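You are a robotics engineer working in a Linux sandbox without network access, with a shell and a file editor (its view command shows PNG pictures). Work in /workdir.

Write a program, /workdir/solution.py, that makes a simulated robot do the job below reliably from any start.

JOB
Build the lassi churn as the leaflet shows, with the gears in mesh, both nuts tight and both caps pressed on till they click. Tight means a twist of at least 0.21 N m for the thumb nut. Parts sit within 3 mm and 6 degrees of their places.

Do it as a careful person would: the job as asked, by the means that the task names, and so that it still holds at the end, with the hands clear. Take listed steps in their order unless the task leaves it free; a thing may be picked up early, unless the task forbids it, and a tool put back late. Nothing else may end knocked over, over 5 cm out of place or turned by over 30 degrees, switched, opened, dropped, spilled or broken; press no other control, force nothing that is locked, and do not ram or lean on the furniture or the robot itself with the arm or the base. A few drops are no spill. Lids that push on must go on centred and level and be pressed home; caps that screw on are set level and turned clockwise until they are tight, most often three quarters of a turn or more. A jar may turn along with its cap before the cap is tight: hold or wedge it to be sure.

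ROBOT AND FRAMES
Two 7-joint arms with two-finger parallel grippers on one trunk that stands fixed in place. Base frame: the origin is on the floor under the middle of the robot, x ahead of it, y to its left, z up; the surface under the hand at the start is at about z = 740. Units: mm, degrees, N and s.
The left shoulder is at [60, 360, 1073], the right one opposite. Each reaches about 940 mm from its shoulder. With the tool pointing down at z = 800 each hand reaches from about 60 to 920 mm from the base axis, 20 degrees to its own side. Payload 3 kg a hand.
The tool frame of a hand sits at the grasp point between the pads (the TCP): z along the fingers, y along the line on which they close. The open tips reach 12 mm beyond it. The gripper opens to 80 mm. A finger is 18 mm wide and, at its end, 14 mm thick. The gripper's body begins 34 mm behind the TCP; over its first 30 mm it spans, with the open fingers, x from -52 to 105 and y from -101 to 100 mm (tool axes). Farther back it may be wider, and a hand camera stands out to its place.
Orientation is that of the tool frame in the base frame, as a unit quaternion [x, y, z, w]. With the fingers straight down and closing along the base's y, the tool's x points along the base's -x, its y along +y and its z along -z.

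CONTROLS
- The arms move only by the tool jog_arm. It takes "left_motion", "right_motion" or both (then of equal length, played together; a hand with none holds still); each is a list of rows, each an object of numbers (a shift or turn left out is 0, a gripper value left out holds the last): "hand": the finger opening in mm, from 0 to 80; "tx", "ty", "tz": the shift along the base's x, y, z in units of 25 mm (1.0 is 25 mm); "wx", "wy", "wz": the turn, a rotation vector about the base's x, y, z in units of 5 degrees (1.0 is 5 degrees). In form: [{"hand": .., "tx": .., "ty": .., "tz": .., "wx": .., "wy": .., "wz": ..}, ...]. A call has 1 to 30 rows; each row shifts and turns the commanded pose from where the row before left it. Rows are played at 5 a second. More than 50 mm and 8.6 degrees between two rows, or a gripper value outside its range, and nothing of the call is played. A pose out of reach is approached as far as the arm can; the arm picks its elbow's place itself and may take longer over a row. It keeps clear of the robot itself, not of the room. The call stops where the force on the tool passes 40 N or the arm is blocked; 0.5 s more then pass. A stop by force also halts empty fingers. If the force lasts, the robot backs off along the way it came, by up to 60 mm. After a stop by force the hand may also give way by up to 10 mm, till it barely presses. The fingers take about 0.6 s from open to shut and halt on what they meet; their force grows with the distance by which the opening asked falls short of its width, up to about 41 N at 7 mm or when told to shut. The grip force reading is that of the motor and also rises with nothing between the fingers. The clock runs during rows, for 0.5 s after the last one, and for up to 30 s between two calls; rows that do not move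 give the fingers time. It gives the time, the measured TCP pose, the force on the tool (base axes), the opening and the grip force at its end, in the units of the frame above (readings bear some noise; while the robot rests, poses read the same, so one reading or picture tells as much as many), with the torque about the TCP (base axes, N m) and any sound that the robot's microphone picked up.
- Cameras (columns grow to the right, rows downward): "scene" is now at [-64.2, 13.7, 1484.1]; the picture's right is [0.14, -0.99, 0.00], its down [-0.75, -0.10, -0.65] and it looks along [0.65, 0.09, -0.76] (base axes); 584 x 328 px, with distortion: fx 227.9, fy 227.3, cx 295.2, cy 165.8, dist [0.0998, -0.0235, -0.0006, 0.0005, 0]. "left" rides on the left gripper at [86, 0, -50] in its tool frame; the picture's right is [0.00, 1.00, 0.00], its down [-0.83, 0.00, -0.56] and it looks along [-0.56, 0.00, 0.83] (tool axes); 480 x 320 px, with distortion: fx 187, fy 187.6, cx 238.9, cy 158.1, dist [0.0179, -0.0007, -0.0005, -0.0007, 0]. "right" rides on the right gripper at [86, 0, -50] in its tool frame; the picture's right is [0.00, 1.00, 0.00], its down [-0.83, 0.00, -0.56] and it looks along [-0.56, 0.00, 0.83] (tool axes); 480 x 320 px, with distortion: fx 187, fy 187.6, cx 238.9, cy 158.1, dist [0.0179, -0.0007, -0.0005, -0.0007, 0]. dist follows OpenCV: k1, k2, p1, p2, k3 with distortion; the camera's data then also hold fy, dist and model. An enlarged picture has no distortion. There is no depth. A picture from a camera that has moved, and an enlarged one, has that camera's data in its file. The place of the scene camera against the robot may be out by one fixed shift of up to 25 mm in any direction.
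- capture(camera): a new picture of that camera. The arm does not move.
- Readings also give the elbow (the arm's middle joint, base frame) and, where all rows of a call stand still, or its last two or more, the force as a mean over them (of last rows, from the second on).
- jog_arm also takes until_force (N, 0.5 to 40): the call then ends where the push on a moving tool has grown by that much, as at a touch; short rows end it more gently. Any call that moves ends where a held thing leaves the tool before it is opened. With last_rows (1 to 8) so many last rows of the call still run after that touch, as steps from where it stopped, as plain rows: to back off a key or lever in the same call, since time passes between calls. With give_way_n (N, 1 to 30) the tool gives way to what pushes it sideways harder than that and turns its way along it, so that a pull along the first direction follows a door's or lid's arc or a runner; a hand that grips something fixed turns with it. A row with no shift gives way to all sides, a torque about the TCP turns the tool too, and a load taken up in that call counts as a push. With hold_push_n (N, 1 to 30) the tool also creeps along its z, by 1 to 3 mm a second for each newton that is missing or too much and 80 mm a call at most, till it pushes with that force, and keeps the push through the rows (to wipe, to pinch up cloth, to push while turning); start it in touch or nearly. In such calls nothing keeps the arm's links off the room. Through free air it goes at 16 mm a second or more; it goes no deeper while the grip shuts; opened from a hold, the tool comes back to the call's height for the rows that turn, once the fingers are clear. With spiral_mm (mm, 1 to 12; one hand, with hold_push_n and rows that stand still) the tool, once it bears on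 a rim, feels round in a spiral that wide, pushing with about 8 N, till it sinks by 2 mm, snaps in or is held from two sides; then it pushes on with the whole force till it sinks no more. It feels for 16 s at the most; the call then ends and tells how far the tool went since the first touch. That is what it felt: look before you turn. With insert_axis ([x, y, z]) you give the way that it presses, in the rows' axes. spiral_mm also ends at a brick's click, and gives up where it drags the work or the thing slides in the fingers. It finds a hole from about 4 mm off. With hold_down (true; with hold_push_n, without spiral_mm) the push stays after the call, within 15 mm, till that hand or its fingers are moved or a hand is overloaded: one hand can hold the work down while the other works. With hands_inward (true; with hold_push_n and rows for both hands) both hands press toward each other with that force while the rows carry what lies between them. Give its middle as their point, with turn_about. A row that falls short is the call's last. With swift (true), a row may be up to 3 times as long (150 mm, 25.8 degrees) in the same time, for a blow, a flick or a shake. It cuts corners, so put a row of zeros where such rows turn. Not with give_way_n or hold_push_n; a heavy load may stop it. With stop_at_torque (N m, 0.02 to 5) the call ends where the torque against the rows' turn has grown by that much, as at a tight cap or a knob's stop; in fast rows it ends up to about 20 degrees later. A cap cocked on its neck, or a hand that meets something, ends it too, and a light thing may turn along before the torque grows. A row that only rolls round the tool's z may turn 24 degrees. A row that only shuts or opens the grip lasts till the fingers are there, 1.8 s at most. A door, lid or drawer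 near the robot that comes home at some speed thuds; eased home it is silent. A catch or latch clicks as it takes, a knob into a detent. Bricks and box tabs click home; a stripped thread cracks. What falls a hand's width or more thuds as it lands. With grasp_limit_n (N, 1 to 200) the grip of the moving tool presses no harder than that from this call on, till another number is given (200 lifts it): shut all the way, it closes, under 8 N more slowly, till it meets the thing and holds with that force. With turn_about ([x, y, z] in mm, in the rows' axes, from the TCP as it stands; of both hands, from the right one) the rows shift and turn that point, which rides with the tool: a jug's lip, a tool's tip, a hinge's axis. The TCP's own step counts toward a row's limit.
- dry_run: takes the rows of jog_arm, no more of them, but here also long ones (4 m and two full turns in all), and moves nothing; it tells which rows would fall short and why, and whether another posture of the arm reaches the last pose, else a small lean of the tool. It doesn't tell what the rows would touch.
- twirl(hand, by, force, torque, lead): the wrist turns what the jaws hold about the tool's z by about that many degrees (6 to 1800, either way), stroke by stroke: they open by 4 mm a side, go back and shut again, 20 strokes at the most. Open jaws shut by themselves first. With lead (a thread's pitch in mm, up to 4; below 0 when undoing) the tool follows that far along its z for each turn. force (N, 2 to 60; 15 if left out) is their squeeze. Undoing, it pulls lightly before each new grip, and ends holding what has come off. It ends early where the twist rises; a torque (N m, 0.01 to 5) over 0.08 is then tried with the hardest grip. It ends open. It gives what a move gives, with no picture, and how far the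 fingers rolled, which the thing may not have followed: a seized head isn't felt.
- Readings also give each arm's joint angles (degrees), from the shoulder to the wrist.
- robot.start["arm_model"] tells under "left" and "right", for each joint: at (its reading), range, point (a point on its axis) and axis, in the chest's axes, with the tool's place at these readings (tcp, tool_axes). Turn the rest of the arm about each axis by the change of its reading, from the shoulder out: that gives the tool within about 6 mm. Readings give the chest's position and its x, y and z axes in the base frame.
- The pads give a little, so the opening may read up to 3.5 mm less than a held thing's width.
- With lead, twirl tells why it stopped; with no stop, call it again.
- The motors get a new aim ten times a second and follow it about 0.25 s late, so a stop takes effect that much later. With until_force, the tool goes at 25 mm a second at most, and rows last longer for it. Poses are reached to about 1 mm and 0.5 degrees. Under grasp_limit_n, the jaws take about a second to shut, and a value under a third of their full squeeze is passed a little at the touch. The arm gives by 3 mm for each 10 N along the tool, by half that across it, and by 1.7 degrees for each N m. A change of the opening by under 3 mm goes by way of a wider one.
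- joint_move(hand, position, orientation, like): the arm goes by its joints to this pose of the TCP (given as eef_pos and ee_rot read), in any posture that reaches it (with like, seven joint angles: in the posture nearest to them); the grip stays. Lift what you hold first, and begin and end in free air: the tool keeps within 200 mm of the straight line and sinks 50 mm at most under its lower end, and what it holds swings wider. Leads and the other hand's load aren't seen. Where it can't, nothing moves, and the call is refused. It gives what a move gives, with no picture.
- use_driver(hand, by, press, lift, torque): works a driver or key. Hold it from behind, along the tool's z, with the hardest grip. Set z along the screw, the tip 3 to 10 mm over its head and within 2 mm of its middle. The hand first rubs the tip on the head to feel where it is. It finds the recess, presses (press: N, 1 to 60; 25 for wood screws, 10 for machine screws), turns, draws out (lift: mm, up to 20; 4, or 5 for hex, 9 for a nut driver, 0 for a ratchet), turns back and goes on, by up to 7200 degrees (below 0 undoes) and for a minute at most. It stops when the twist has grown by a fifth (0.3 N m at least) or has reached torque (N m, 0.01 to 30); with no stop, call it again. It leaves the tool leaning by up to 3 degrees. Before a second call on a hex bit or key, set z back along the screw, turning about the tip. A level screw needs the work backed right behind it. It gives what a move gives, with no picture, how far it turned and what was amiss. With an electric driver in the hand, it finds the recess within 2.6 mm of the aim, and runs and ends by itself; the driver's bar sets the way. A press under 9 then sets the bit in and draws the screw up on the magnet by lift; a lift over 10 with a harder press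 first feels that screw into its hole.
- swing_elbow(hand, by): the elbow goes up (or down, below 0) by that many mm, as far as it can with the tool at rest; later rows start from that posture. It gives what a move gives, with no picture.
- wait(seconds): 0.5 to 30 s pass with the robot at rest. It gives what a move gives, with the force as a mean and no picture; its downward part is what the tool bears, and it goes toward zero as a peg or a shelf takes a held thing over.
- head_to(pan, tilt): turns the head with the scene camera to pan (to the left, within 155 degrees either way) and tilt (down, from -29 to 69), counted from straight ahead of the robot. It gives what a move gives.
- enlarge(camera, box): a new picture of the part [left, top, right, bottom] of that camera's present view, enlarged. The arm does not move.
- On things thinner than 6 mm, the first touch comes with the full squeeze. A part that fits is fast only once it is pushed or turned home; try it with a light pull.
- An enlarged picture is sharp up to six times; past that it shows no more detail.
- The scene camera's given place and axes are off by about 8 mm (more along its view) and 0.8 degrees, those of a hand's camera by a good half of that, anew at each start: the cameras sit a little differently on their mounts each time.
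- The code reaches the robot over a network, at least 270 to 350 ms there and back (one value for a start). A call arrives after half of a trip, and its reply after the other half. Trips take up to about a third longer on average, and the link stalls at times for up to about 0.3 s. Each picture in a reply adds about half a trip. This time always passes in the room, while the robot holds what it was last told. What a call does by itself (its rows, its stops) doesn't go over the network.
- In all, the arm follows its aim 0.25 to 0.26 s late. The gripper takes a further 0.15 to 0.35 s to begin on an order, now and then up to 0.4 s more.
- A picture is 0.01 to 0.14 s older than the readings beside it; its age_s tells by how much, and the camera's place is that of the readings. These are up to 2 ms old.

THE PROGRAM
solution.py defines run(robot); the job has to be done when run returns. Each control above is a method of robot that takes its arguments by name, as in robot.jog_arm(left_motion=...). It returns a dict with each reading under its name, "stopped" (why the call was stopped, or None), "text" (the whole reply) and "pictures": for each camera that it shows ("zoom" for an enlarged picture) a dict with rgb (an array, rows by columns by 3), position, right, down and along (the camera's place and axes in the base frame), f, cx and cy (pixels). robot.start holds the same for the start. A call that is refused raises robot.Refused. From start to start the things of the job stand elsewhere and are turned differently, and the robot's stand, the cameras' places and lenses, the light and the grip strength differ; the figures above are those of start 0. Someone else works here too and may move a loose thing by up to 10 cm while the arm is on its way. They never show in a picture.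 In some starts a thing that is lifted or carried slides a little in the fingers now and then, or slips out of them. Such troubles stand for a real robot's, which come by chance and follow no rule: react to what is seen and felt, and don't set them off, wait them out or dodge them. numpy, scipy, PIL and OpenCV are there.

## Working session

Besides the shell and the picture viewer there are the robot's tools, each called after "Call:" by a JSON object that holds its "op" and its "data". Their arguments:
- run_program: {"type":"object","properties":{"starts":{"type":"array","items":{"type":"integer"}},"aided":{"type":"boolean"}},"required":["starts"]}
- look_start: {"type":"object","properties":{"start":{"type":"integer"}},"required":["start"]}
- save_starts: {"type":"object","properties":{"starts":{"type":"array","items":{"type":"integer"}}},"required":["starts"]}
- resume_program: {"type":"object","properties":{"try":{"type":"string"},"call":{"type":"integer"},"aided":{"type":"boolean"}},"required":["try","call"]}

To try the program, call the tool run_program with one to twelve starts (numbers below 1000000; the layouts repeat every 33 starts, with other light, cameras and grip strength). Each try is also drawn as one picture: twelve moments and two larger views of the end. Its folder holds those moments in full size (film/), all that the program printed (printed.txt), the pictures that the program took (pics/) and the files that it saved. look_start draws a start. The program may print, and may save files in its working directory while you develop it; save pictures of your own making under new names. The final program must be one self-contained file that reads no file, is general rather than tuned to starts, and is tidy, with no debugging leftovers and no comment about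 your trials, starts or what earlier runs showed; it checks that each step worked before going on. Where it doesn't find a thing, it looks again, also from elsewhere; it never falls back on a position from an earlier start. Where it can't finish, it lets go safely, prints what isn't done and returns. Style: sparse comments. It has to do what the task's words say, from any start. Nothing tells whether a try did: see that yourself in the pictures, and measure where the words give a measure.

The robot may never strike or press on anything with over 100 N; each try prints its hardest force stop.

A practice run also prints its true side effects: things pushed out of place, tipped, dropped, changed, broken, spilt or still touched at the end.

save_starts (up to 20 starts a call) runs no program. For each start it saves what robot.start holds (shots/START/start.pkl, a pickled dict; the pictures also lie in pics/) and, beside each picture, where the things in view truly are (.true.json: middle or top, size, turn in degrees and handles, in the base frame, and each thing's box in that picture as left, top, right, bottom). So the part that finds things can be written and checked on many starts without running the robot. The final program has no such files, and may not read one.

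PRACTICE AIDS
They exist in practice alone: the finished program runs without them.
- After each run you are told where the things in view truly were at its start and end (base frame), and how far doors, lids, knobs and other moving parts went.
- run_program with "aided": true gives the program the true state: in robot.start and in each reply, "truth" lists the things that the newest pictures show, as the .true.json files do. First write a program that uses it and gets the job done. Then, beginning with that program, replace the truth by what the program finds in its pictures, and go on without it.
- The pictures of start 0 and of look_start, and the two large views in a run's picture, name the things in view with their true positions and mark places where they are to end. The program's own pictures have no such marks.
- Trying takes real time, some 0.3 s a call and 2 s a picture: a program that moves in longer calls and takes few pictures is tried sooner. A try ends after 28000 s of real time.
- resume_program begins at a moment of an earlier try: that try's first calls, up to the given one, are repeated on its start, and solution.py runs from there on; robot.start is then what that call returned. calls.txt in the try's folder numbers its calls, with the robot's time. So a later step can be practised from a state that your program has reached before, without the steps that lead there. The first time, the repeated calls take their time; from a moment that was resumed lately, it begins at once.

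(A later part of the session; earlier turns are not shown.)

```bash
cd /workdir && ls && ls src tools dev bak && wc -l src/* && cp -r src bak/src_0710
```

```text
bak
dev
old
pics
runs
shots
solution.py
src
start0
tools
view
bak:
final_0520.py
src_0100
src_0230
src_0600
src_0610
src_2100
src_2345

dev:
debug.py
drag_test.py
e1.py
e2.py
e3.py
e4.py
e5.py
e6.py
e7.py
e8.py
e9.py
lib0.py

src:
a_geometry.py
b_shapes.py
c_vision.py
d_chart.py
e_arm.py
f_bench.py
g_job.py

tools:
allsurveys.py
build.py
cal1.py
cal2.py
common.py
cover.py
drops.py
ed.py
feeds.py
fk.py
hard.py
joints.py
lint.py
mc.py
meas.py
mklay.py
mklay2.py
mock.py
mock2.py
mockall
mocklib.py
mont.py
n
pics.py
plot.py
rep.py
show.py
state.py
stats.py
svbench.py
t1.py
t10.py
t11.py
t12.py
t13.py
t2.py
t3.py
t4.py
t5.py
t6.py
t7.py
t8.py
t9.py
tdbench.py
tr
track.py
truth.py
world.py
  133 src/a_geometry.py
  222 src/b_shapes.py
  175 src/c_vision.py
  182 src/d_chart.py
  222 src/e_arm.py
  698 src/f_bench.py
  258 src/g_job.py
 1890 total
```

```bash
cd /workdir && cat src/a_geometry.py src/b_shapes.py
```

```text
"""Builds the lassi churn: finds the parts with the hand cameras and fits them in the leaflet's order."""
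from collections import namedtuple
from contextlib import suppress
from functools import cached_property, lru_cache
from itertools import chain, product

import cv2
import numpy as np
from scipy.optimize import least_squares
from scipy.spatial.transform import Rotation

TABLE = 740.0
UP = np.array([0.0, 0.0, 1.0])


class Trouble(Exception):
    """A step did not go as it should."""


class Hitch(Trouble):
    """A trouble that leaves the part in the hand."""


class Slip(Trouble):
    """The part has left the fingers."""


class Loss(Trouble):
    """A trouble that trying again will not mend."""


# ---------------------------------------------------------------- poses

def turn(vector):
    return cv2.Rodrigues(np.radians(np.asarray(vector, float)))[0]


def turn_of(R):
    return Rotation.from_matrix(R[:3, :3]).as_rotvec(degrees=True)


def pose(position=(0, 0, 0), rotation=(0, 0, 0)):
    T = np.eye(4)
    T[:3, :3] = rotation if np.ndim(rotation) == 2 else turn(rotation)
    T[:3, 3] = position
    return T


def upright(position, yaw=0.0):
    return pose(position, (0, 0, yaw))


def inverse(T):
    return pose(-T[:3, 3] @ T[:3, :3], T[:3, :3].T)


def carry(T, points):
    return np.asarray(points, float) @ T[:3, :3].T + T[:3, 3]


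def shifted(T, by):
    return pose(T[:3, 3] + by, T[:3, :3])


def at_height(T, z):
    return shifted(T, (z - T[2, 3]) * UP)


def slid_to(T, z):
    """The pose moved to a height, along its own axis if that is near upright."""
    axis = T[:3, 2] if tilt_of(T) < 8 else UP
    return shifted(T, (z - T[2, 3]) / axis[2] * axis)


def yaw_of(T):
    return np.degrees(np.arctan2(T[1, 0], T[0, 0]))


def tilt_of(T):
    return np.degrees(np.arccos(np.clip(T[2, 2], -1, 1)))


def lean_of(tool):
    return 180 - tilt_of(tool)


def heading(yaw):
    return np.array([np.cos(np.radians(yaw)), np.sin(np.radians(yaw)), 0.0])


def bearing(vector):
    return np.degrees(np.arctan2(vector[1], vector[0]))


def wrap(angle, period=360):
    return (angle + period / 2) % period - period / 2


def length(vectors):
    return np.linalg.norm(vectors, axis=-1)


def unit(vectors):
    return vectors / np.maximum(length(vectors), 1e-9)[..., None]


def swing(a, b):
    """The shortest rotation that takes direction a to direction b."""
    axis = np.cross(a, b)
    return turn(unit(axis) * np.degrees(np.arctan2(length(axis), np.dot(a, b))))


def grid(*axes):
    return np.stack(np.meshgrid(*axes, indexing="ij"), -1).reshape(-1, len(axes))


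def circle(radius, count, start=0.0):
    angles = np.radians(start + np.arange(count) * 360 / count)
    return radius * np.c_[np.cos(angles), np.sin(angles)]


def spins(yaws):
    return [(0, 0, yaw) for yaw in yaws]


def tilts(*angles):
    return [pose(rotation=(angle, 0, 0)) for angle in angles]


def shifts(step):
    return [pose((x, y, 0)) for x, y in np.r_[circle(step, 5), circle(2 * step, 8)]]


# ---------------------------------------------------------------- shapes

class Shape:
    """Edge samples (point, tangent, the two face normals, weight as a crease) and convex solids."""

    def __init__(self, edges=(), solids=()):
        self.edges = np.array(edges, float).reshape(-1, 13)
        self.solids = list(solids)

    def __add__(self, other):
        return Shape(np.r_[self.edges, other.edges], self.solids + other.solids)

    def placed(self, T):
        edges = self.edges.copy()
        edges[:, :12] = (edges[:, :12].reshape(-1, 3) @ T[:3, :3].T).reshape(-1, 12)
        edges[:, :3] += T[:3, 3]
        back = np.linalg.inv(T)
        return Shape(edges, [planes @ back for planes in self.solids])

    def repeated(self, count, start=0.0):
        copies = (self.placed(upright((0, 0, 0), start + 360 * k / count)) for k in range(count))
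        return sum(copies, Shape())

    def blank(self):
        return Shape((), self.solids)

    @cached_property
    def cloud(self):
        points = self.edges[:, :3]
        return points[np.unique(np.round(points / [4, 4, 1]), axis=0, return_index=True)[1]]

    def above(self, height):
        return Shape(self.edges[self.edges[:, 2] > height], self.solids)

    def hides(self, eye, points):
        hidden = np.zeros(len(points), bool)
        for planes in self.solids:
            near = planes[:, :3] @ eye + planes[:, 3]
            slope = (points - eye) @ planes[:, :3].T + 1e-9
            cut = -near / slope
            enters = np.where(slope < 0, cut, 0).max(1, initial=0)
            leaves = np.where(slope > 0, cut, 1).min(1, initial=1)
            hidden |= enters < leaves
        return hidden

    def outline(self, eye, cover=None):
        """Points, tangents and weights of the edges that show from the eye."""
        sight = eye - self.edges[:, :3]
        first = (self.edges[:, 6:9] * sight).sum(1) > 0
        second = (self.edges[:, 9:12] * sight).sum(1) > 0
        weight = np.where(first != second, 1.0, first * self.edges[:, 12])
        edges, weight = self.edges[weight > 0], weight[weight > 0]
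        shown = ~self.hides(eye, edges[:, :3])
        if cover is not None:
            shown &= ~cover.hides(eye, edges[:, :3])
        return edges[shown, :3], edges[shown, 3:6], weight[shown]


def solid(corners, low, high, inset=0.15):
    corners = np.asarray(corners, float)
    side = unit(np.roll(corners, -1, 0) - corners)
    normals = np.c_[side[:, 1], -side[:, 0]]
    walls = np.c_[normals, np.zeros(len(corners)), inset - (normals * corners).sum(1)]
    return Shape((), [np.r_[walls, [[0, 0, 1, inset - high], [0, 0, -1, inset + low]]]])


def rectangle(x0, x1, y0, y1):
    return [(x0, y0), (x1, y0), (x1, y1), (x0, y1)]


def line(a, b, first, second, crease, spacing):
    a, b = np.array(a, float), np.array(b, float)
    count = max(1, round(length(b - a) / spacing))
    return [np.r_[a + (b - a) * (k + 0.5) / count, unit(b - a), first, second, crease] for k in range(count)]


def prism(corners, low, high, spacing=2.0, crease=0.4):
    corners = np.asarray(corners, float)
    body = solid(corners, low, high)
    normals = body.solids[0][:len(corners), :3]
    edges = []
    for k, (a, b) in enumerate(zip(corners, np.roll(corners, -1, 0))):
        edges += line([*a, low], [*b, low], normals[k], -UP, crease, spacing)
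        edges += line([*a, high], [*b, high], normals[k], UP, crease, spacing)
        edges += line([*a, low], [*a, high], normals[k], normals[k - 1], crease, spacing)
    return Shape(edges) + body


def lathe(profile, count=40, spacing=2.0, crease=0.4):
    """The edges of a turned surface; the profile (radius, height) runs up the outside, then inward."""
    profile = np.array(profile, float)
    slope = unit(np.diff(profile, axis=0))
    edges = []

    def normal(k, angle):
        return heading(angle) * slope[k, 1] - UP * slope[k, 0]

    for angle in np.arange(count) * 360 / count:
        points = profile[:, :1] * heading(angle) + profile[:, 1:] * UP
        for k in range(len(slope)):
            if k:
                edges.append(np.r_[points[k], heading(angle + 90), normal(k - 1, angle), normal(k, angle), crease])
            if profile[k + 1, 1] - profile[k, 1] > 2.5:
                sides = normal(k, angle - 180 / count), normal(k, angle + 180 / count)
                edges += line(points[k], points[k + 1], *sides, 0, spacing)
    return Shape(edges)


def drum(radius, low, high, bevel=0.6, **style):
    body = solid(circle(radius, 20), low, high, 0.15 + bevel / 2)
    if not bevel:
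        return lathe([(0, low), (radius, low), (radius, high), (0, high)], **style) + body
    inner = radius - bevel
    return lathe([(0, low), (inner, low), (radius, low + bevel), (radius, high - bevel), (inner, high), (0, high)],
                 **{"crease": 0.2, **style}) + body


def contour(corners, z, spacing=1.5, crease=0.6):
    """An outline on a face that looks up, such as the mouth of a bore."""
    edges = []
    for a, b in zip(corners, np.roll(corners, -1, 0)):
        edges += line([*a, z], [*b, z], UP, UP, crease, spacing)
    return Shape(edges)


def hexagon(across_flats):
    return circle(across_flats / np.sqrt(3), 6, 30)


def mouth(radius, z, crease=0.6):
    return contour(circle(radius * 1.008, 24), z, 10, crease)


def underside(shape):
    return shape.placed(pose(rotation=(180, 0, 0)))


def bore(radius, height, crease=0.6):
    return mouth(radius, height, crease) + underside(mouth(radius, 0, crease))


def keyway(height):
    return contour(hexagon(11.5), height) + underside(contour(hexagon(11.5), 0))


def tooth(root, waist, tip):
    return prism([(root, -2), (waist, -2.1), (tip, -0.7), (tip, 0.7), (waist, 2.1), (root, 2)], 0, 9.4, 3)


def open_pads():
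    strokes = [((8.8, 1.5, 9.66), (8.8, 8, 9.66)), ((8.8, 9.55, -5), (8.8, 9.55, 8)),
               ((8.8, 14.43, -4), (8.8, 14.43, 8)), ((7, 8.1, -6), (-7, 8.1, -6)),
               ((-7.76, 1, -6), (-7.76, 7.5, -6)), ((8.8, 10, -5.88), (8.8, 13.5, -5.88)),
               ((-5, -0.14, -6), (-7.7, -0.14, -6))]
    pad = Shape([edge for a, b in strokes for edge in line(a, b, (1, 0, -1), (1, 0, -1), 1, 0.7)])
    pad = pad.placed(pose((0, 40, 0)))
    return pad + pad.placed(np.diag([1.0, -1, 1, 1]))


@lru_cache(None)
def fingers(opening):
    tip = solid(rectangle(-9.6, 9.6, -0.6, 16), -8, 12.8)
    shank = solid(rectangle(-11, 11, 8, 27), -36, -6)
    return (tip + shank).placed(pose((0, opening / 2, 0))).repeated(2)


BOARD, ROD_SPAN, ROD_TOP, AXLE_SPAN, HANDLE_SPAN = 22.0, 110.0, 162.0, 51.0, 24.4
ROD = drum(4, BOARD, ROD_TOP, 1.0, count=20, spacing=6)
RING = lathe([(55.65, BOARD), (55.65, 27.6), (52.73, 27.6), (50.7, 24.5)], 90, 9, 0.8)
HOLDER = drum(25, -4, 17.5, 0, count=48, spacing=4, crease=0.2)
FLANGE = contour(circle(7.8, 48), 22, 10, 1.0) + solid(circle(4.8, 12), 22, 149)
SHAFT_TIP = lathe([(3, 149), (3, 157.3), (1.6, 159), (0, 159)], 24, 1.0) + solid(circle(3, 12), 149, 158)
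SHAFT_BAR = prism(hexagon(8), 22, 149, 3.0, 0.6) + SHAFT_TIP
POT_WALL = solid(rectangle(48.1, 49, -9.9, 9.9), 0, 87.8).repeated(16)
CAP = (lathe([(0, 0), (8.95, 0), (8.95, 11.8), (0, 14.5)], crease=0.3) + solid(circle(8.8, 20), 0, 11)
       + underside(mouth(3.5, 0, 1.0)))
SOCKET = mouth(9, 23, 1.0) + mouth(6, 23, 1.0) + POT_WALL
AXLE = drum(5, 14, 41, count=20) + drum(3, 41, 50, 1.2, count=24)
HANDLE = (lathe([(4.9, 9.6), (4.9, 22), (8.9, 27.2), (8.9, 49.5), (5.8, 53.8), (0, 53.8)], crease=0.2)
          + solid(circle(4.7, 12), 9.6, 27) + solid(circle(8.6, 20), 27, 50))
SHAPES = {
    "base": (prism(rectangle(-134.8, 134.8, -67.3, 67.3), 0, 19.5, 6, 0.1) + RING
             + ROD.placed(pose((ROD_SPAN, 0, 0))).repeated(2)),
    "pot": lathe([(50, 6), (50, 88), (48, 88), (48, 6)], 90, 8, 1.0) + POT_WALL,
    "shaft": (drum(3, 0, 19, count=16) + drum(7.8, 19, 22, 0, count=48, crease=1.0)
              + drum(4.3, 22, 149, 0, count=16, spacing=4, crease=0) + SHAFT_TIP),
    "wheel": drum(11, 0, 18, 0) + keyway(18) + prism(rectangle(9, 33.8, -1.8, 1.8), 0.4, 8.6).repeated(6),
    "spacer": drum(10, 0, 12) + bore(6.1, 12, 0.3),
    "lid": drum(54, 0, 9, 0, count=90, crease=0.8) + drum(15, 9, 22) + mouth(7.2, 22, 0.2),
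    "pillar": drum(14, 0, 112, spacing=4) + bore(6, 112, 0.3),
    "bridge": (prism(rectangle(-128, 128, -18, 18), 0, 14, 4) + mouth(9, 14, 1.0)
               + mouth(4.8, 14, 1.0).placed(pose((ROD_SPAN, 0, 0))).repeated(2) + AXLE.placed(pose((AXLE_SPAN, 0, 0)))),
    "nut": drum(14, 4, 15) + drum(9, 0, 4) + bore(5.1, 15),
    "bush": drum(11.5, 11, 19) + drum(8.5, 0, 11) + bore(6, 19, 0.3),
    "collar": drum(12, 0, 8) + bore(6, 8, 0.3),
    "pinion": drum(11.15, 0, 19.9, 0) + keyway(19.9) + tooth(10, 14.2, 17.5).repeated(10),
    "crank": (drum(32.3, 0, 9.6, 0, count=24) + drum(11, 9.6, 19.8, 0) + mouth(6.6, 19.8)
              + tooth(31.5, 35.5, 38.5).repeated(24, 7.5) + HANDLE.placed(pose((HANDLE_SPAN, 0, 0)))),
    "blue cap": CAP,
    "red cap": CAP,
}


class Mark:
    """The top of a pin or the mouth of a hollow, at a height in its owner's shape and at a level in the churn."""

    def __init__(self, owner, shape, height, level):
        self.owner, self.shape, self.level = owner, shape.placed(pose(-height * UP)), level


MARKS = {
    "ring": Mark("base", RING, 27.6, 27.6),
    "socket": Mark("pot", SOCKET, 23, 45),
    "rim": Mark("pot", SHAPES["pot"].above(80), 88, 110),
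    "shaft": Mark("shaft", SHAFT_BAR.above(120), 159, 185),
    "rod": Mark("base", ROD.above(140), ROD_TOP, ROD_TOP),
    "hole": Mark("bridge", mouth(9, 14, 1.0), 14, 148),
    "axle": Mark("bridge", AXLE.above(25), 50, 184),
}
PINS = {0: "shaft", AXLE_SPAN: "axle", ROD_SPAN: "rod"}
```

```bash
cd /workdir && cat src/c_vision.py src/d_chart.py
```

```text
# ---------------------------------------------------------------- fitting shapes to pictures

MOUNT = pose((86.5, 0, -50.4), turn((0, -34.18, 0)) @ turn((0, 0, 90)))


def sample(image, pixels):
    flat = np.ascontiguousarray(pixels, np.float32).reshape(-1, pixels.shape[-2], 2)
    return cv2.remap(image, flat, None, cv2.INTER_LINEAR).reshape(pixels.shape[:-1] + image.shape[2:])


def blur(image, sigma):
    return cv2.GaussianBlur(image, (0, 0), sigma)


class View:
    """An enlarged picture of a hand camera, with the poses of the tool and the camera."""

    def __init__(self, picture, mount, opening):
        self.rgb = picture["rgb"]
        self.f, self.centre = picture["f"], np.array([picture["cx"], picture["cy"]])
        self.size = np.array(self.rgb.shape[1::-1])
        axes = Rotation.from_matrix(np.c_[picture["right"], picture["down"], picture["along"]]).as_matrix()
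        self.tool = pose(picture["position"], axes) @ inverse(MOUNT)
        self.camera = self.tool @ mount
        self.fingers = fingers(round(opening)).placed(self.tool)
        self.tensors = {}

    def pixels(self, local):
        return self.f * local[..., :2] / np.maximum(local[..., 2:], 1.0) + self.centre

    def project(self, points):
        return self.pixels(carry(inverse(self.camera), points))

    def contains(self, pixels, margin=4):
        return ((pixels > margin) & (pixels < self.size - 1 - margin)).all(-1)

    def tensor(self, sigma):
        """Colour gradient tensor in units of the picture's grain, with shadow edges played down."""
        if sigma not in self.tensors:
            image = blur(self.rgb.astype(np.float32), sigma)
            around = blur(image, 2 * sigma + 2) + 8
            level = length(around)[..., None]
            hue = around / level
            gx, gy = ((g - 0.6 * hue * (g * hue).sum(2, keepdims=True)) / np.sqrt(level)
                      for g in np.gradient(image, axis=(1, 0)))
            xx, yy, xy = (gx * gx).sum(2), (gy * gy).sum(2), (gx * gy).sum(2)
            grain = 4 * np.median(xx + yy) + (0.03 / sigma) ** 2
            self.tensors[sigma] = (np.dstack([xx + yy, xx - yy, 2 * xy]) / grain).astype(np.float32)
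        return self.tensors[sigma]


class Trace:
    """The edges of a shape as one view should show them."""

    def __init__(self, view, shape, to_camera, cover=None):
        points, tangents, weight = shape.outline(inverse(to_camera)[:3, 3], cover)
        pixels = view.pixels(carry(to_camera, points))
        along = view.pixels(carry(to_camera, points + 0.1 * tangents)) - pixels
        self.scale = view.f / np.median(carry(to_camera, shape.edges[:, :3])[:, 2])
        keep = view.contains(pixels)
        self.view, self.points, self.pixels = view, points[keep], pixels[keep]
        self.weight = (weight * np.minimum(10 * length(along) / self.scale, 1))[keep]
        self.normals = unit(along[keep])[:, ::-1] * [1, -1]
        nx, ny = self.normals.T
        self.double = np.c_[nx * nx - ny * ny, 2 * nx * ny]

    def agreement(self, pixels, sigma):
        """How well the picture's edges run along the trace when it is drawn at these pixels."""
        t = sample(self.view.tensor(sigma), pixels)
        return (t[..., 1:] * self.double).sum(-1) / (t[..., 0] + 1) @ self.weight

    def snap(self, reach):
        """The offset to the nearest strong edge across each sample, and the trust in it."""
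        steps = np.arange(-reach - 1, reach + 1.01, 0.5)
        t = sample(self.view.tensor(1.2), self.pixels[:, None] + steps[:, None] * self.normals[:, None])
        across = np.sqrt(np.maximum((t[..., 1:] * self.double[:, None]).sum(-1), 0))
        left, middle, right = across[:, :-2], across[:, 1:-1], across[:, 2:]
        merit = np.sqrt(middle) * np.exp(-(steps[1:-1] / reach) ** 2) * ((middle > left) & (middle >= right))
        best = np.arange(len(merit)), merit.argmax(1)
        a, b, c = left[best], middle[best], right[best]
        offset = steps[1:-1][best[1]] + np.clip(0.25 * (c - a) / (2 * b - a - c + 1e-6), -0.5, 0.5)
        return offset, (merit[best] > 0) * b * b / (t[:, 1:-1, 0][best] + 1)


def settle(shots, place, spread, x=None, reaches=(1.6, 1.0, 0.6, 0.4, 0.4)):
    """Adjusts x until the shapes, put before their cameras by place(x), lie on the pictures' edges."""
    spread = np.asarray(spread, float)
    x = np.zeros(len(spread)) if x is None else np.array(x, float)
    free = np.flatnonzero(spread)
    support = 0.0
    for reach in reaches:
        now = place(x)
        nudged = [place(x + 0.01 * np.eye(len(x))[k]) for k in free]
        normal, pull = np.diag(spread[free] ** -2), -x[free] / spread[free] ** 2
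        found = total = 0.0
        for k, (view, shape, cover) in enumerate(shots):
            trace = Trace(view, shape, now[k], cover)
            if len(trace.points) < 8:
                continue
            window = max(reach * trace.scale, 2.0 + reach)
            offset, trust = trace.snap(window)
            moved = np.array([view.pixels(carry(T[k], trace.points)) for T in nudged]) - trace.pixels
            slope = (moved * trace.normals).sum(-1).T / 0.01
            weight = 0.15 * trace.weight * trust / (1 + (2.5 * offset / window) ** 2)
            normal += slope.T * weight @ slope
            pull += slope.T * weight @ offset
            found += trace.weight @ (trust * (abs(offset) < 0.7 * window))
            total += trace.weight.sum()
        x[free] += np.linalg.solve(normal, pull)
        support = found / max(total, 15)
    return x, support


def locate(views, shape, guess, spread, sweep=(0, 0, 0), turns=((0, 0, 0),), frame=None, cover=None, step=1.0):
    """The pose of a shape near a guess, and the share of its edges that the pictures bear out.

    The shifts within sweep and the given turns are tried first, in the axes of frame and about its origin.
    """
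    frame = pose(guess[:3, 3]) if frame is None else frame
    local = inverse(frame) @ guess
    to_cameras = [inverse(view.camera) @ frame for view in views]
    covers = [view.fingers + (cover or Shape()) for view in views]
    offsets = grid(*(np.linspace(-s, s, 2 * round(s / step) + 1) for s in sweep))

    def place(x):
        return [T @ pose(x[:3], x[3:]) @ local for T in to_cameras]

    def shots(x):
        back = inverse(frame @ pose(x[:3], x[3:]) @ local)
        return [(view, shape, hidden.placed(back)) for view, hidden in zip(views, covers)]

    tries = []
    for rotation in turns:
        x = np.r_[0, 0, 0, rotation]
        score, total = np.zeros(len(offsets)), 1e-6
        for (view, _, hidden), T, to_camera in zip(shots(x), place(x), to_cameras):
            trace = Trace(view, shape, T, hidden)
            if len(trace.points) >= 8:
                pixels = view.pixels(carry(T, trace.points) + (offsets @ to_camera[:3, :3].T)[:, None])
                score += trace.agreement(pixels, 1.2 * max(1, round(trace.scale * step / 3.5)))
                total += trace.weight.sum()
        tries.append((score.max() / total, np.r_[offsets[score.argmax()], rotation]))
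    tries.sort(key=lambda entry: -entry[0])
    x, support = max((settle(shots(x), place, spread, x) for _, x in tries[:2]), key=lambda entry: entry[1])
    return frame @ pose(x[:3], x[3:]) @ local, support


def axle_forward(view, T):
    """The bridge's pose, turned end for end if the axle shows on its other half."""
    ways = sorted((T, T @ upright((0, 0, 0), 180)), key=lambda way: way[:2, 0] @ (way - view.tool)[:2, 3])
    near, far = (locate([view], AXLE, way @ pose((AXLE_SPAN, 0, 0)), [1, 1, 1, 0, 0, 0], (1, 1, 0))[1] for way in ways)
    return ways[0] if near > max(far, 0.27) else ways[1]


def fit_mount(mount, pad_views, ring_views, place):
    """The camera's pose on the hand and the place of the base's ring that suit all views, and their support."""
    pads, first = open_pads(), inverse(MOUNT) @ mount
    rings = [locate([view], RING, pose(place), [9, 9, 3, 0, 0, 0], (12, 12, 0))[0] for view in ring_views]
    seen = [inverse(mount)] * 2 + [inverse(view.camera) @ ring for view, ring in zip(ring_views, rings)]
    points = [(0, -45, 0), (0, 45, 0)] + [(0, 0, BOARD)] * len(rings)

    def before_camera(x):
        back = inverse(MOUNT @ pose(x[:3], x[3:6]))
        return [back] * 2 + [back @ inverse(view.tool) @ pose(place + x[6:]) for view in ring_views]

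    def misfit(x):
        rays = [unit(carry(a, point)) - unit(carry(b, point)) for a, b, point in zip(before_camera(x), seen, points)]
        return np.r_[1000 * np.ravel(rays), x / spread]

    spread = np.array([8, 8, 8, 0.4, 0.4, 0.4, 8, 8, 1.5])
    x = least_squares(misfit, np.r_[first[:3, 3], turn_of(first), 0, 0, 0]).x
    shots = [(view, pads, None) for view in pad_views]
    shots += [(view, RING, view.fingers.placed(pose(-place))) for view in ring_views]
    x, support = settle(shots, before_camera, spread, x, (1.0, 0.8, 0.5, 0.4, 0.4))
    return MOUNT @ pose(x[:3], x[3:6]), place + x[6:], support


# ---------------------------------------------------------------- finding parts on the table

def tint(rgb):
    """Redness, blueness and brightness on a log scale."""
    red, green, blue = np.moveaxis(np.log(np.asarray(rgb, np.float32) + 10), -1, 0)
    return np.stack([red - green, blue - green, (red + green + blue) / 3], -1)


class Look:
    """A part from above: how far it spreads, and its upper face's height, circles, and tint within a band."""

    def __init__(self, spread, height, circles, band, colour):
        self.spread, self.height, self.circles, self.band, self.colour = spread, height, circles, band, np.array(colour)

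    def mismatch(self, colour):
        error = length((colour - self.colour) * [1, 1, 0.3])
        return 0.5 * (error / (0.1 + 0.4 * length(self.colour[:2]))) ** 2


LOOKS = {
    "base": Look(150, 27, (52.7, 55.6), (10, 45), (0.22, -0.07, -0.4)),
    "pot": Look(50, 88, (49,), (0, 45), (-0.11, 0.19, -0.46)),
    "lid": Look(54, 9, (54,), (25, 50), (-0.13, 0.23, 0.28)),
    "crank": Look(39, 19, (5.5, 11), (7, 28), (0.72, 0.1, -0.68)),
    "red cap": Look(9, 12, (9,), (0, 7), (0.68, 0.13, -0.5)),
    "wheel": Look(34, 19, (5, 11), (6, 10), (0.49, -0.24, -0.31)),
    "pinion": Look(18, 19, (5, 11), (6, 13), (-0.34, 0.48, -0.55)),
    "bridge": Look(128, 14, (9,), (11, 16), (0.23, -0.1, -0.44)),
    "pillar": Look(14, 112, (5, 14), (7, 13), (0.24, -0.13, -0.53)),
    "nut": Look(14, 14, (4.5, 14), (6, 13), (0.08, -0.5, -0.21)),
    "bush": Look(12, 19, (5, 11.3), (6, 10), (-0.12, 0.21, 0.31)),
    "spacer": Look(10, 12, (5, 10), (5, 9), (-0.48, -0.13, -0.46)),
    "blue cap": Look(9, 12, (9,), (0, 7), (-0.43, 0.57, -0.41)),
    "collar": Look(12, 9, (5.5, 12), (6, 11), (-0.07, 0.16, -0.69)),
    "shaft": Look(25, 23, (8, 25), (10, 23), (0.04, -0.1, -0.06)),
}
# How a part can lie once it has fallen over.
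STANCES = {"pot": tilts(90), "shaft": tilts(92, 101), "wheel": tilts(90, 157, 180), "spacer": tilts(90),
           "pillar": tilts(90), "bridge": tilts(90, 114, -90, -114), "nut": tilts(90, 180), "collar": tilts(90),
           "bush": tilts(75, 90, 180), "pinion": tilts(90, 118, 180),
           "blue cap": tilts(90, 180), "red cap": tilts(90, 180),
           "crank": [tilts(120 - 23 * np.cos(np.radians(spin)))[0] @ upright((0, 0, 0), spin - 90)
                     for spin in (-45, -30, -15, 0, 15, 30, 45, 165, 180, 195)]}
# The widths of a leaflet and of this workplace, which runs from the table's left edge to the neighbour's things.
LEAFLET, WORKPLACE = 420.0, 920.0
BOARDS = {"base": (135, 67.5), "bridge": (128, 18)}


class Chart:
    """A floor from above, merged from several views for one height at a time, leaving out some point clouds."""

    STEP, CORNER, SIZE = 1.5, np.array([150.0, -650.0]), (600, 940)

    def __init__(self, views, without=(), floor=TABLE):
        self.views, self.without, self.floor, self.layers = views, without, floor, {}
        rows, columns = np.indices(self.SIZE[::-1])
        self.places = (self.CORNER + self.STEP * np.dstack([columns, rows])).astype(np.float32)
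        self.woods = [np.median(tint(rgb[weight > 0.3][::7]), 0) for rgb, weight in self.flattened(0)]

    def flattened(self, height):
        plane = np.array([[self.STEP, 0, self.CORNER[0]], [0, self.STEP, self.CORNER[1]],
                          [0, 0, self.floor + height], [0, 0, 1]])
        for view in self.views:
            lens = np.array([[view.f, 0, view.centre[0]], [0, view.f, view.centre[1]], [0, 0, 1]])
            frame = np.pad(np.ones(view.size[::-1] - 4, np.float32), 2)
            for cloud in self.without:
                cv2.fillConvexPoly(frame, cv2.convexHull(view.project(cloud).astype(np.int32)), 0)
            frame = cv2.erode(frame, np.ones((7, 7)))
            flat = cv2.warpPerspective(np.dstack([view.rgb, frame]), lens @ inverse(view.camera)[:3] @ plane,
                                       self.SIZE, flags=cv2.WARP_INVERSE_MAP | cv2.INTER_LINEAR)
            eye = view.camera[:3, 3].astype(np.float32)
            slant = np.hypot(*np.moveaxis(self.places - eye[:2], -1, 0)) / (eye[2] - self.floor - height)
            yield flat[..., :3], (flat[..., 3] * np.clip(1.5 - slant, 0, 0.7)).astype(np.float32)

    def layer(self, height):
        """The tint against the table's, and the edge direction as a doubled angle."""
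        if height not in self.layers:
            total = np.zeros((*self.SIZE[::-1], 6), np.float32)
            for wood, (rgb, weight) in zip(self.woods, self.flattened(height)):
                x, y, w, h = cv2.boundingRect((weight > 0).astype(np.uint8))
                if min(w, h) > 2:
                    part = np.s_[y:y + h, x:x + w]
                    colour = tint(rgb[part]) - wood
                    gy, gx = np.gradient(blur(colour, 0.8), axis=(0, 1))
                    xx, yy, xy = (np.einsum("ijk,ijk->ij", a, b) for a, b in ((gx, gx), (gy, gy), (gx, gy)))
                    power = xx + yy + 0.025 ** 2
                    features = np.dstack([colour, (xx - yy) / power, 2 * xy / power, np.ones_like(power)])
                    total[part] += weight[part][..., None] * features
            self.layers[height] = total[..., :5] / np.maximum(total[..., 5:], 0.5)
        return self.layers[height]

    def kernel_places(self, radius):
        half = int(radius / self.STEP) + 2
        rows, columns = np.indices((2 * half + 1,) * 2) - half
        return self.STEP * (columns + 1j * rows)

    def roundness(self, height, radii):
        """How well edges follow these circles around each place."""
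        offset = self.kernel_places(max(radii))
        rings = sum(np.maximum(0, 1 - abs(abs(offset) - radius) / self.STEP) for radius in radii)
        kernel = rings / rings.sum() * np.exp(2j * np.angle(offset))
        layer = self.layer(height)
        return cv2.filter2D(layer[..., 3], -1, kernel.real) + cv2.filter2D(layer[..., 4], -1, kernel.imag)

    def around(self, image, inner, outer):
        radius = abs(self.kernel_places(outer))
        band = (radius >= inner) & (radius <= outer)
        return cv2.filter2D(image, -1, band / band.sum())

    def likeness(self, look):
        colour = self.layer(look.height)[..., :3]
        if look.height > 100:
            colour = (colour + self.layer(14)[..., :3]) / 2
        crowded = self.around(length(colour[..., :2]), look.spread + 6, look.spread + 16) * (look.height < 30)
        mismatch = look.mismatch(self.around(colour, *look.band))
        return self.roundness(look.height, look.circles) - mismatch - 1.5 * crowded

    def streaks(self, half_length, half_width):
        """How well edges run along a bar through each place, at the turn that suits best."""
        layer, offset, best = self.layer(12), self.kernel_places(half_length), 0
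        for along in np.exp(1j * np.radians(np.arange(0, 180, 4))):
            bar = (abs((offset / along).real) < half_length) & (abs((offset / along).imag) < half_width)
            edges = layer[..., 3:] @ np.float32([-(along ** 2).real, -(along ** 2).imag])
            best = np.maximum(best, cv2.filter2D(edges, -1, bar / bar.sum()))
        return best

    def hints(self, kind):
        """How much each place looks like a part of this kind, whichever way up it lies."""
        look = LOOKS[kind]
        if kind == "shaft":
            fallen = self.streaks(80, 7)
        elif look.spread > 35:
            fallen = blur(length(self.layer(14)[..., 3:]), 10 + look.spread / 10)
        else:
            match = np.exp(-2 * look.mismatch(self.layer(12)[..., :3]))
            fallen = blur(match, max(look.spread, look.height / 2) / 2.2 / self.STEP)
        return np.maximum(self.likeness(look), 2 * fallen)

    def peaks(self, merit, count, apart):
        """The best values of an image of the table, with their places."""
        for _ in range(count):
            place = self.places[np.unravel_index(merit.argmax(), merit.shape)]
            yield merit.max(), place
            merit = np.where(length(self.places - place) < apart, -9, merit)

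    def board_sides(self, centre, half_length, half_width):
        """How well edges run along the sides of a board, at each degree of its turn."""
        sides = grid(np.linspace(-half_length, half_length, 60), (-half_width, half_width)) @ [1, 1j]
        turns = np.exp(1j * np.radians(np.arange(180.0)))[:, None]
        points = (complex(*(centre - self.CORNER)) + turns * sides) / self.STEP
        seen = sample(blur(self.layer(14)[..., 3:].copy(), 1), np.dstack([points.real, points.imag])) @ [1, 1j]
        return -(seen / turns ** 2).real.mean(1)

    def find(self, kind, allowed):
        """The pose of the likeliest part of this kind among the allowed places."""
        options, likeness = [], np.where(allowed, self.likeness(LOOKS[kind]), -9)
        for merit, centre in self.peaks(likeness, 5 if kind in BOARDS else 1, 20):
            sides = self.board_sides(centre, *BOARDS[kind]) if kind in BOARDS else np.zeros(1)
            options.append((merit + sides.max(), upright((*centre, TABLE + 4 * (kind == "shaft")), sides.argmax())))
        return max(options, key=lambda option: option[0])[1]

    def brink(self):
        """The y of the table's left edge."""
        profile = np.median(self.layer(0)[:, 130:430, 2], 1)
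        ys = self.places[3:-3, 0, 1]
        return float(ys[np.argmax((profile[:-6] - profile[6:]) * (ys > 250))])

    def leaflets(self):
        """The middles of the pale front edges of the two leaflets that stand behind the parts."""
        colour, span = self.layer(4), round(LEAFLET / self.STEP)
        strip = cv2.blur(np.clip((colour[..., 1] - colour[..., 0]) / 0.3, 0, 1) * (colour[..., 2] > -0.6), (5, 1))
        step = cv2.blur(np.pad(strip - np.roll(strip, 6, 1) - 0.2, ((span, span), (0, 0))), (1, span))
        places = self.CORNER + self.STEP * (np.dstack(np.indices(step.shape)[::-1]) - [0, span])
        step[places[..., 0] < 650] = -1
        edges = []
        while len(edges) < 2 and step.max() > 0.03:
            edges.append(places[np.unravel_index(step.argmax(), step.shape)])
            apart = abs(places - edges[-1])
            step[(apart[..., 0] > 60) | (apart[..., 1] < LEAFLET)] = -1
        return [(max(x for x, _ in edges), y) for _, y in edges]
```

```bash
cd /workdir && cat src/e_arm.py
```

```text
# ---------------------------------------------------------------- arms

DOWN = np.diag([-1.0, 1.0, -1.0])
PALM, HAND, WRIST, FOREARM, UPPER_ARM = 34.0, 207.0, 88.0, 393.0, 327.0
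FOLDED, REACH = 235.0, 713.0
# The forearm as balls: how far each lies back from the wrist joint, and how far toward the chest's middle.
FOREARM_BALLS = np.array([(back, inward * (1 - back / 500))
                          for back in range(0, 251, 36) for inward in (0, 28, 56, 84)])


def tool_at(position, yaw, lean=0.0):
    return pose(position, turn((0, 0, yaw)) @ turn((0, -lean, 0)) @ DOWN)


@lru_cache(None)
def hand_boxes(gap):
    """One half of the hand: pad, finger, body, its thick middle, plug, camera and wrist."""
    return np.array([[(-9.5, gap, -7), (9.5, gap + 15, 12)], [(-11, gap + 6, -PALM), (11, gap + 27, -7)],
                     [(-20, 0, -100), (20, 103, -PALM)], [(-32, 0, -100), (32, 75, -PALM)],
                     [(-53, 0, -80), (0, 17, -43)], [(0, 0, -100), (112, 15, -46)], [(-50, 0, -260), (50, 92, -100)]])


def clearance(tool, opening, cloud):
    """The least distance from the hand to a cloud of points; below zero where they overlap."""
    local = carry(inverse(tool), cloud)
    local[:, 1] = abs(local[:, 1])
    local = local[(abs(local[:, 0] - 30) < 110) & (local[:, 1] < 130) & (local[:, 2] < 40)]
    boxes = hand_boxes(round(opening) / 2)
    outside = np.maximum(boxes[:, :1] - local, local - boxes[:, 1:])
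    return (length(np.maximum(outside, 0)) + np.minimum(outside.max(-1), 0)).min(initial=30)


def tip_depth(lean):
    """How far the fingertips reach below the tool's origin."""
    return 12 * np.cos(np.radians(lean)) + 8 * abs(np.sin(np.radians(lean)))


def hand_bottom(tool):
    return carry(tool, [(112, 0, -46), (-53, 0, -43), (-32, 0, -PALM)])[:, 2].min()


class Arm:
    def __init__(self, robot, side):
        self.robot, self.side = robot, side
        self.sign = 1 if side == "left" else -1
        self.shoulder = np.add(robot.start["chest position"], robot.start["arm_model"][side]["point"][1])
        self.rest = tool_at(self.shoulder + [270, 200 * self.sign, 10], 20 * self.sign)
        self.mount, self.pad_views, self.missed = MOUNT, [], []
        self.load, self.held, self.width = None, None, 0.0
        self.read(robot.start)
        self.aim = self.pose

    def read(self, reply):
        self.stop, self.heard = reply.get("stopped") or "", reply.get("heard") or ""
        self.pose = pose(reply[self.side + "_eef_pos"], Rotation.from_quat(reply[self.side + "_ee_rot"]).as_matrix())
        self.force = np.array(reply[self.side + "_ft_force"])
        self.opening = reply[self.side + "_opening"]
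        self.joints = np.array(reply[self.side + "_joint angles"])

    def resting(self):
        return length((self.aim - self.rest)[:3, 3]) < 30

    def split(self, T):
        """Position, tilt and yaw, the yaw counted the way round that the wrist can turn."""
        tilt = swing(-UP, T[:3, 2])
        middle = bearing(T[:3, 3] - self.shoulder) - 45 * self.sign
        return np.r_[T[:3, 3], turn_of(tilt)[:2], middle + wrap(yaw_of(tilt.T @ T[:3, :3] @ DOWN) - middle)]

    def twist(self, T):
        return self.split(T)[5] - bearing(T[:3, 3] - self.shoulder) + 45 * self.sign

    def crossing(self, point, limit):
        """By how many degrees past the limit the arm has to reach across the chest."""
        return max(-self.sign * bearing(point - self.shoulder) - limit, 0)

    def wrist(self, T):
        """The way from the shoulder to the wrist joint."""
        flange = T[:3, 3] - HAND * T[:3, 2] - self.shoulder
        return flange - WRIST * unit(flange - T[:3, 2] * (flange @ T[:3, 2]))

    def stretch(self, T):
        return length(self.wrist(T))

    def forearm_clearance(self, T, cloud):
        wrist, span = self.wrist(T), self.stretch(T)
        bend = np.arccos(min((span ** 2 + FOREARM ** 2 - UPPER_ARM ** 2) / (2 * span * FOREARM), 1))
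        back = turn((np.degrees(bend) + 12) * heading(bearing(wrist) + 90)) @ unit(-wrist)
        axle = unit(np.cross(back, T[:3, 2]))
        balls = T[:3, 3] - HAND * T[:3, 2] + WRIST * np.cross(T[:3, 2], axle) + FOREARM_BALLS @ [back, self.sign * axle]
        cloud = cloud[cloud[:, 2] > balls[:, 2].min() - 90]
        return length(cloud - balls[:, None]).min(initial=90) - 56

    def strain(self, T):
        """Zero for an easy pose, growing toward the limits of reach and wrist, and infinite past them."""
        stretch, twist = self.stretch(T), abs(self.twist(T))
        if not FOLDED < stretch < REACH or twist > 156:
            return np.inf
        backward = T[:3, 2] @ heading(bearing(self.shoulder - T[:3, 3]))
        misses = sum(length((T - missed)[:2, 3]) < 70 and abs(T - missed)[:3, :3].max() < 0.4 for missed in self.missed)
        return (max(stretch - 660, 290 - stretch, 0) / 5 + 3 * max(stretch - 705, 0) + (twist / 60) ** 2
                + 150 * max(backward - stretch / 900, 0) + 8 * self.crossing(T[:3, 3], 70) + 50 * misses)

    def within_reach(self, T):
        for _ in range(150):
            if FOLDED <= self.stretch(T) <= REACH:
                break
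            T = shifted(T, np.sign(self.stretch(T) - FOLDED) * 3 * heading(bearing(self.shoulder - T[:3, 3])))
        return T

    def path(self, *goals, speed=200.0, count=None):
        """Poses a row apart that lead through the goals, easing in and out of each leg."""
        poses, start = [], self.split(self.aim)
        start[5] += 360 * round((self.sign * (self.joints[6] + 45) - self.twist(self.aim)) / 360)
        for goal in goals:
            leg = self.split(goal) - start
            rows = max(5 * length(leg[:3]) / speed, length(leg[3:]) / 7.5, 1e-3)
            if count or speed > 60 and rows > 1:
                pace = np.r_[0.5, np.ones(count - 2 if count else int(np.ceil(rows - 0.9))), 0.4]
            else:
                pace = np.ones(int(np.ceil(rows)))
            for x in start + np.cumsum(pace)[:, None] / pace.sum() * leg:
                poses.append(pose(x[:3], turn((*x[3:5], 0)) @ turn((0, 0, x[5])) @ DOWN))
            start = start + leg
        return poses

    def rows(self, poses, opening=None):
        rows = []
        for a, b in zip([self.aim] + poses, poses):
            steps = np.r_[(b - a)[:3, 3] / 25, turn_of(b[:3, :3] @ a[:3, :3].T) / 5]
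            rows.append(dict(zip(("tx", "ty", "tz", "wx", "wy", "wz"), steps.tolist())))
            if opening is not None:
                rows[-1]["hand"] = float(np.clip(opening, 0, 80))
        return {self.side + "_motion": rows}

    def follow(self, poses, opening=None, **options):
        """Plays the poses; true if nothing stopped the hand."""
        for first in range(0, len(poses), 30):
            leg = poses[first:first + 30]
            self.read(self.robot.jog_arm(**self.rows(leg, opening), **options))
            stopped = self.stop or length((leg[-1] - self.pose)[:3, 3]) > 15
            if "on the row's line" in self.stop:
                way = np.concatenate([np.linspace(a, b, 30) for a, b in zip([self.aim] + leg, leg)])
                reached = way[length((way - self.pose)[:, :3, 3]).argmin()]
                self.aim = pose(reached[:3, 3], turn_of(reached))
            else:
                if stopped: note('   stop:', self.stop, 'short', (leg[-1] - self.pose)[:3, 3], 'F', self.force, self.joints)  #D
                self.aim = self.pose if stopped else leg[-1]
            self.mind_load()
            if stopped:
                return False
        return True

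    def mind_load(self):
        part = self.load
        if not part:
            return
        if self.opening < 1.3:
            self.load = part.pose = None
            raise Slip(f"the {part.kind} slipped out of the fingers")
        part.pose = self.aim @ self.held
        if self.opening < 6.2 < self.width:
            self.held = shifted(self.held, (8 - carry(self.held, part.shape.cloud)[:, 2].min()) * UP)
            self.width = self.opening
            raise Hitch(f"the {part.kind} has slid down to its tip")

    def move(self, *goals, speed=200.0, opening=None, **options):
        return self.follow(self.path(*goals, speed=speed), opening, **options)

    def grip(self, opening, **options):
        self.follow([self.aim], opening, **options)

    def work(self, control, **options):
        self.read(getattr(self.robot, control)(hand=self.side, **options))
        self.aim = self.pose

    def winding(self):
        return max(abs(self.joints[2]), abs(self.joints[4]) - 2 * lean_of(self.aim))

    def unwind(self):
        """Brings the elbow back over the line from shoulder to hand."""
        like = self.joints * [0, 1, 0, 1, 0, 1, 0]
        like[0] = -self.sign * bearing(self.wrist(self.aim))
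        like[6] = self.sign * self.twist(self.aim) - 45
        note('unwind', self.side, self.joints)  #D
        with suppress(self.robot.Refused):
            self.work("joint_move", position=self.aim[:3, 3].tolist(), like=like.tolist(),
                      orientation=Rotation.from_matrix(self.aim[:3, :3]).as_quat().tolist())
        note('unwound', self.joints)  #D

    def picture(self, box):
        reply = self.robot.enlarge(camera=self.side, box=[int(edge) for edge in box])
        view = View(reply["pictures"]["zoom"], self.mount, self.opening)
        log_view(self, view, reply)  #D
        if length(self.force[:2]) < 3:
            error = inverse(self.aim) @ view.tool
            self.aim = self.aim @ pose(0.4 * error[:3, 3], 0.4 * turn_of(error))
        return view

    def look(self, points, margin):
        """An enlarged picture of the points with a margin in mm around them."""
        local = carry(inverse(self.aim @ self.mount), np.reshape(points, (-1, 3)))
        local = (local[:, None] + margin * np.r_[np.eye(3), -np.eye(3)]).reshape(-1, 3)
        size = np.array([480, 320])
        pixels = np.clip(187.3 * local[:, :2] / np.maximum(local[:, 2:], 5) + [239, 158], 0, size)
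        half = size * max((np.ptp(pixels, axis=0) / size).max(), 1 / 6) / 2
        middle = np.clip((pixels.min(0) + pixels.max(0)) / 2, half, size - half)
        return self.picture(np.r_[middle - half, middle + half])


def move_both(arms, goals, opening=None):
    count = max(len(arm.path(goal)) for arm, goal in zip(arms, goals)) + 1
    paths = [arm.path(goal, count=count) for arm, goal in zip(arms, goals)]
    for first in range(0, count, 30):
        left, right = (arm.rows(poses[first:first + 30], opening) for arm, poses in zip(arms, paths))
        reply = arms[0].robot.jog_arm(**left, **right)
        for arm, poses in zip(arms, paths):
            arm.read(reply)
            arm.aim = arm.pose if reply["stopped"] else poses[:first + 30][-1]
        if reply["stopped"]:
            raise Trouble("the arms were stopped: " + reply["stopped"])
```

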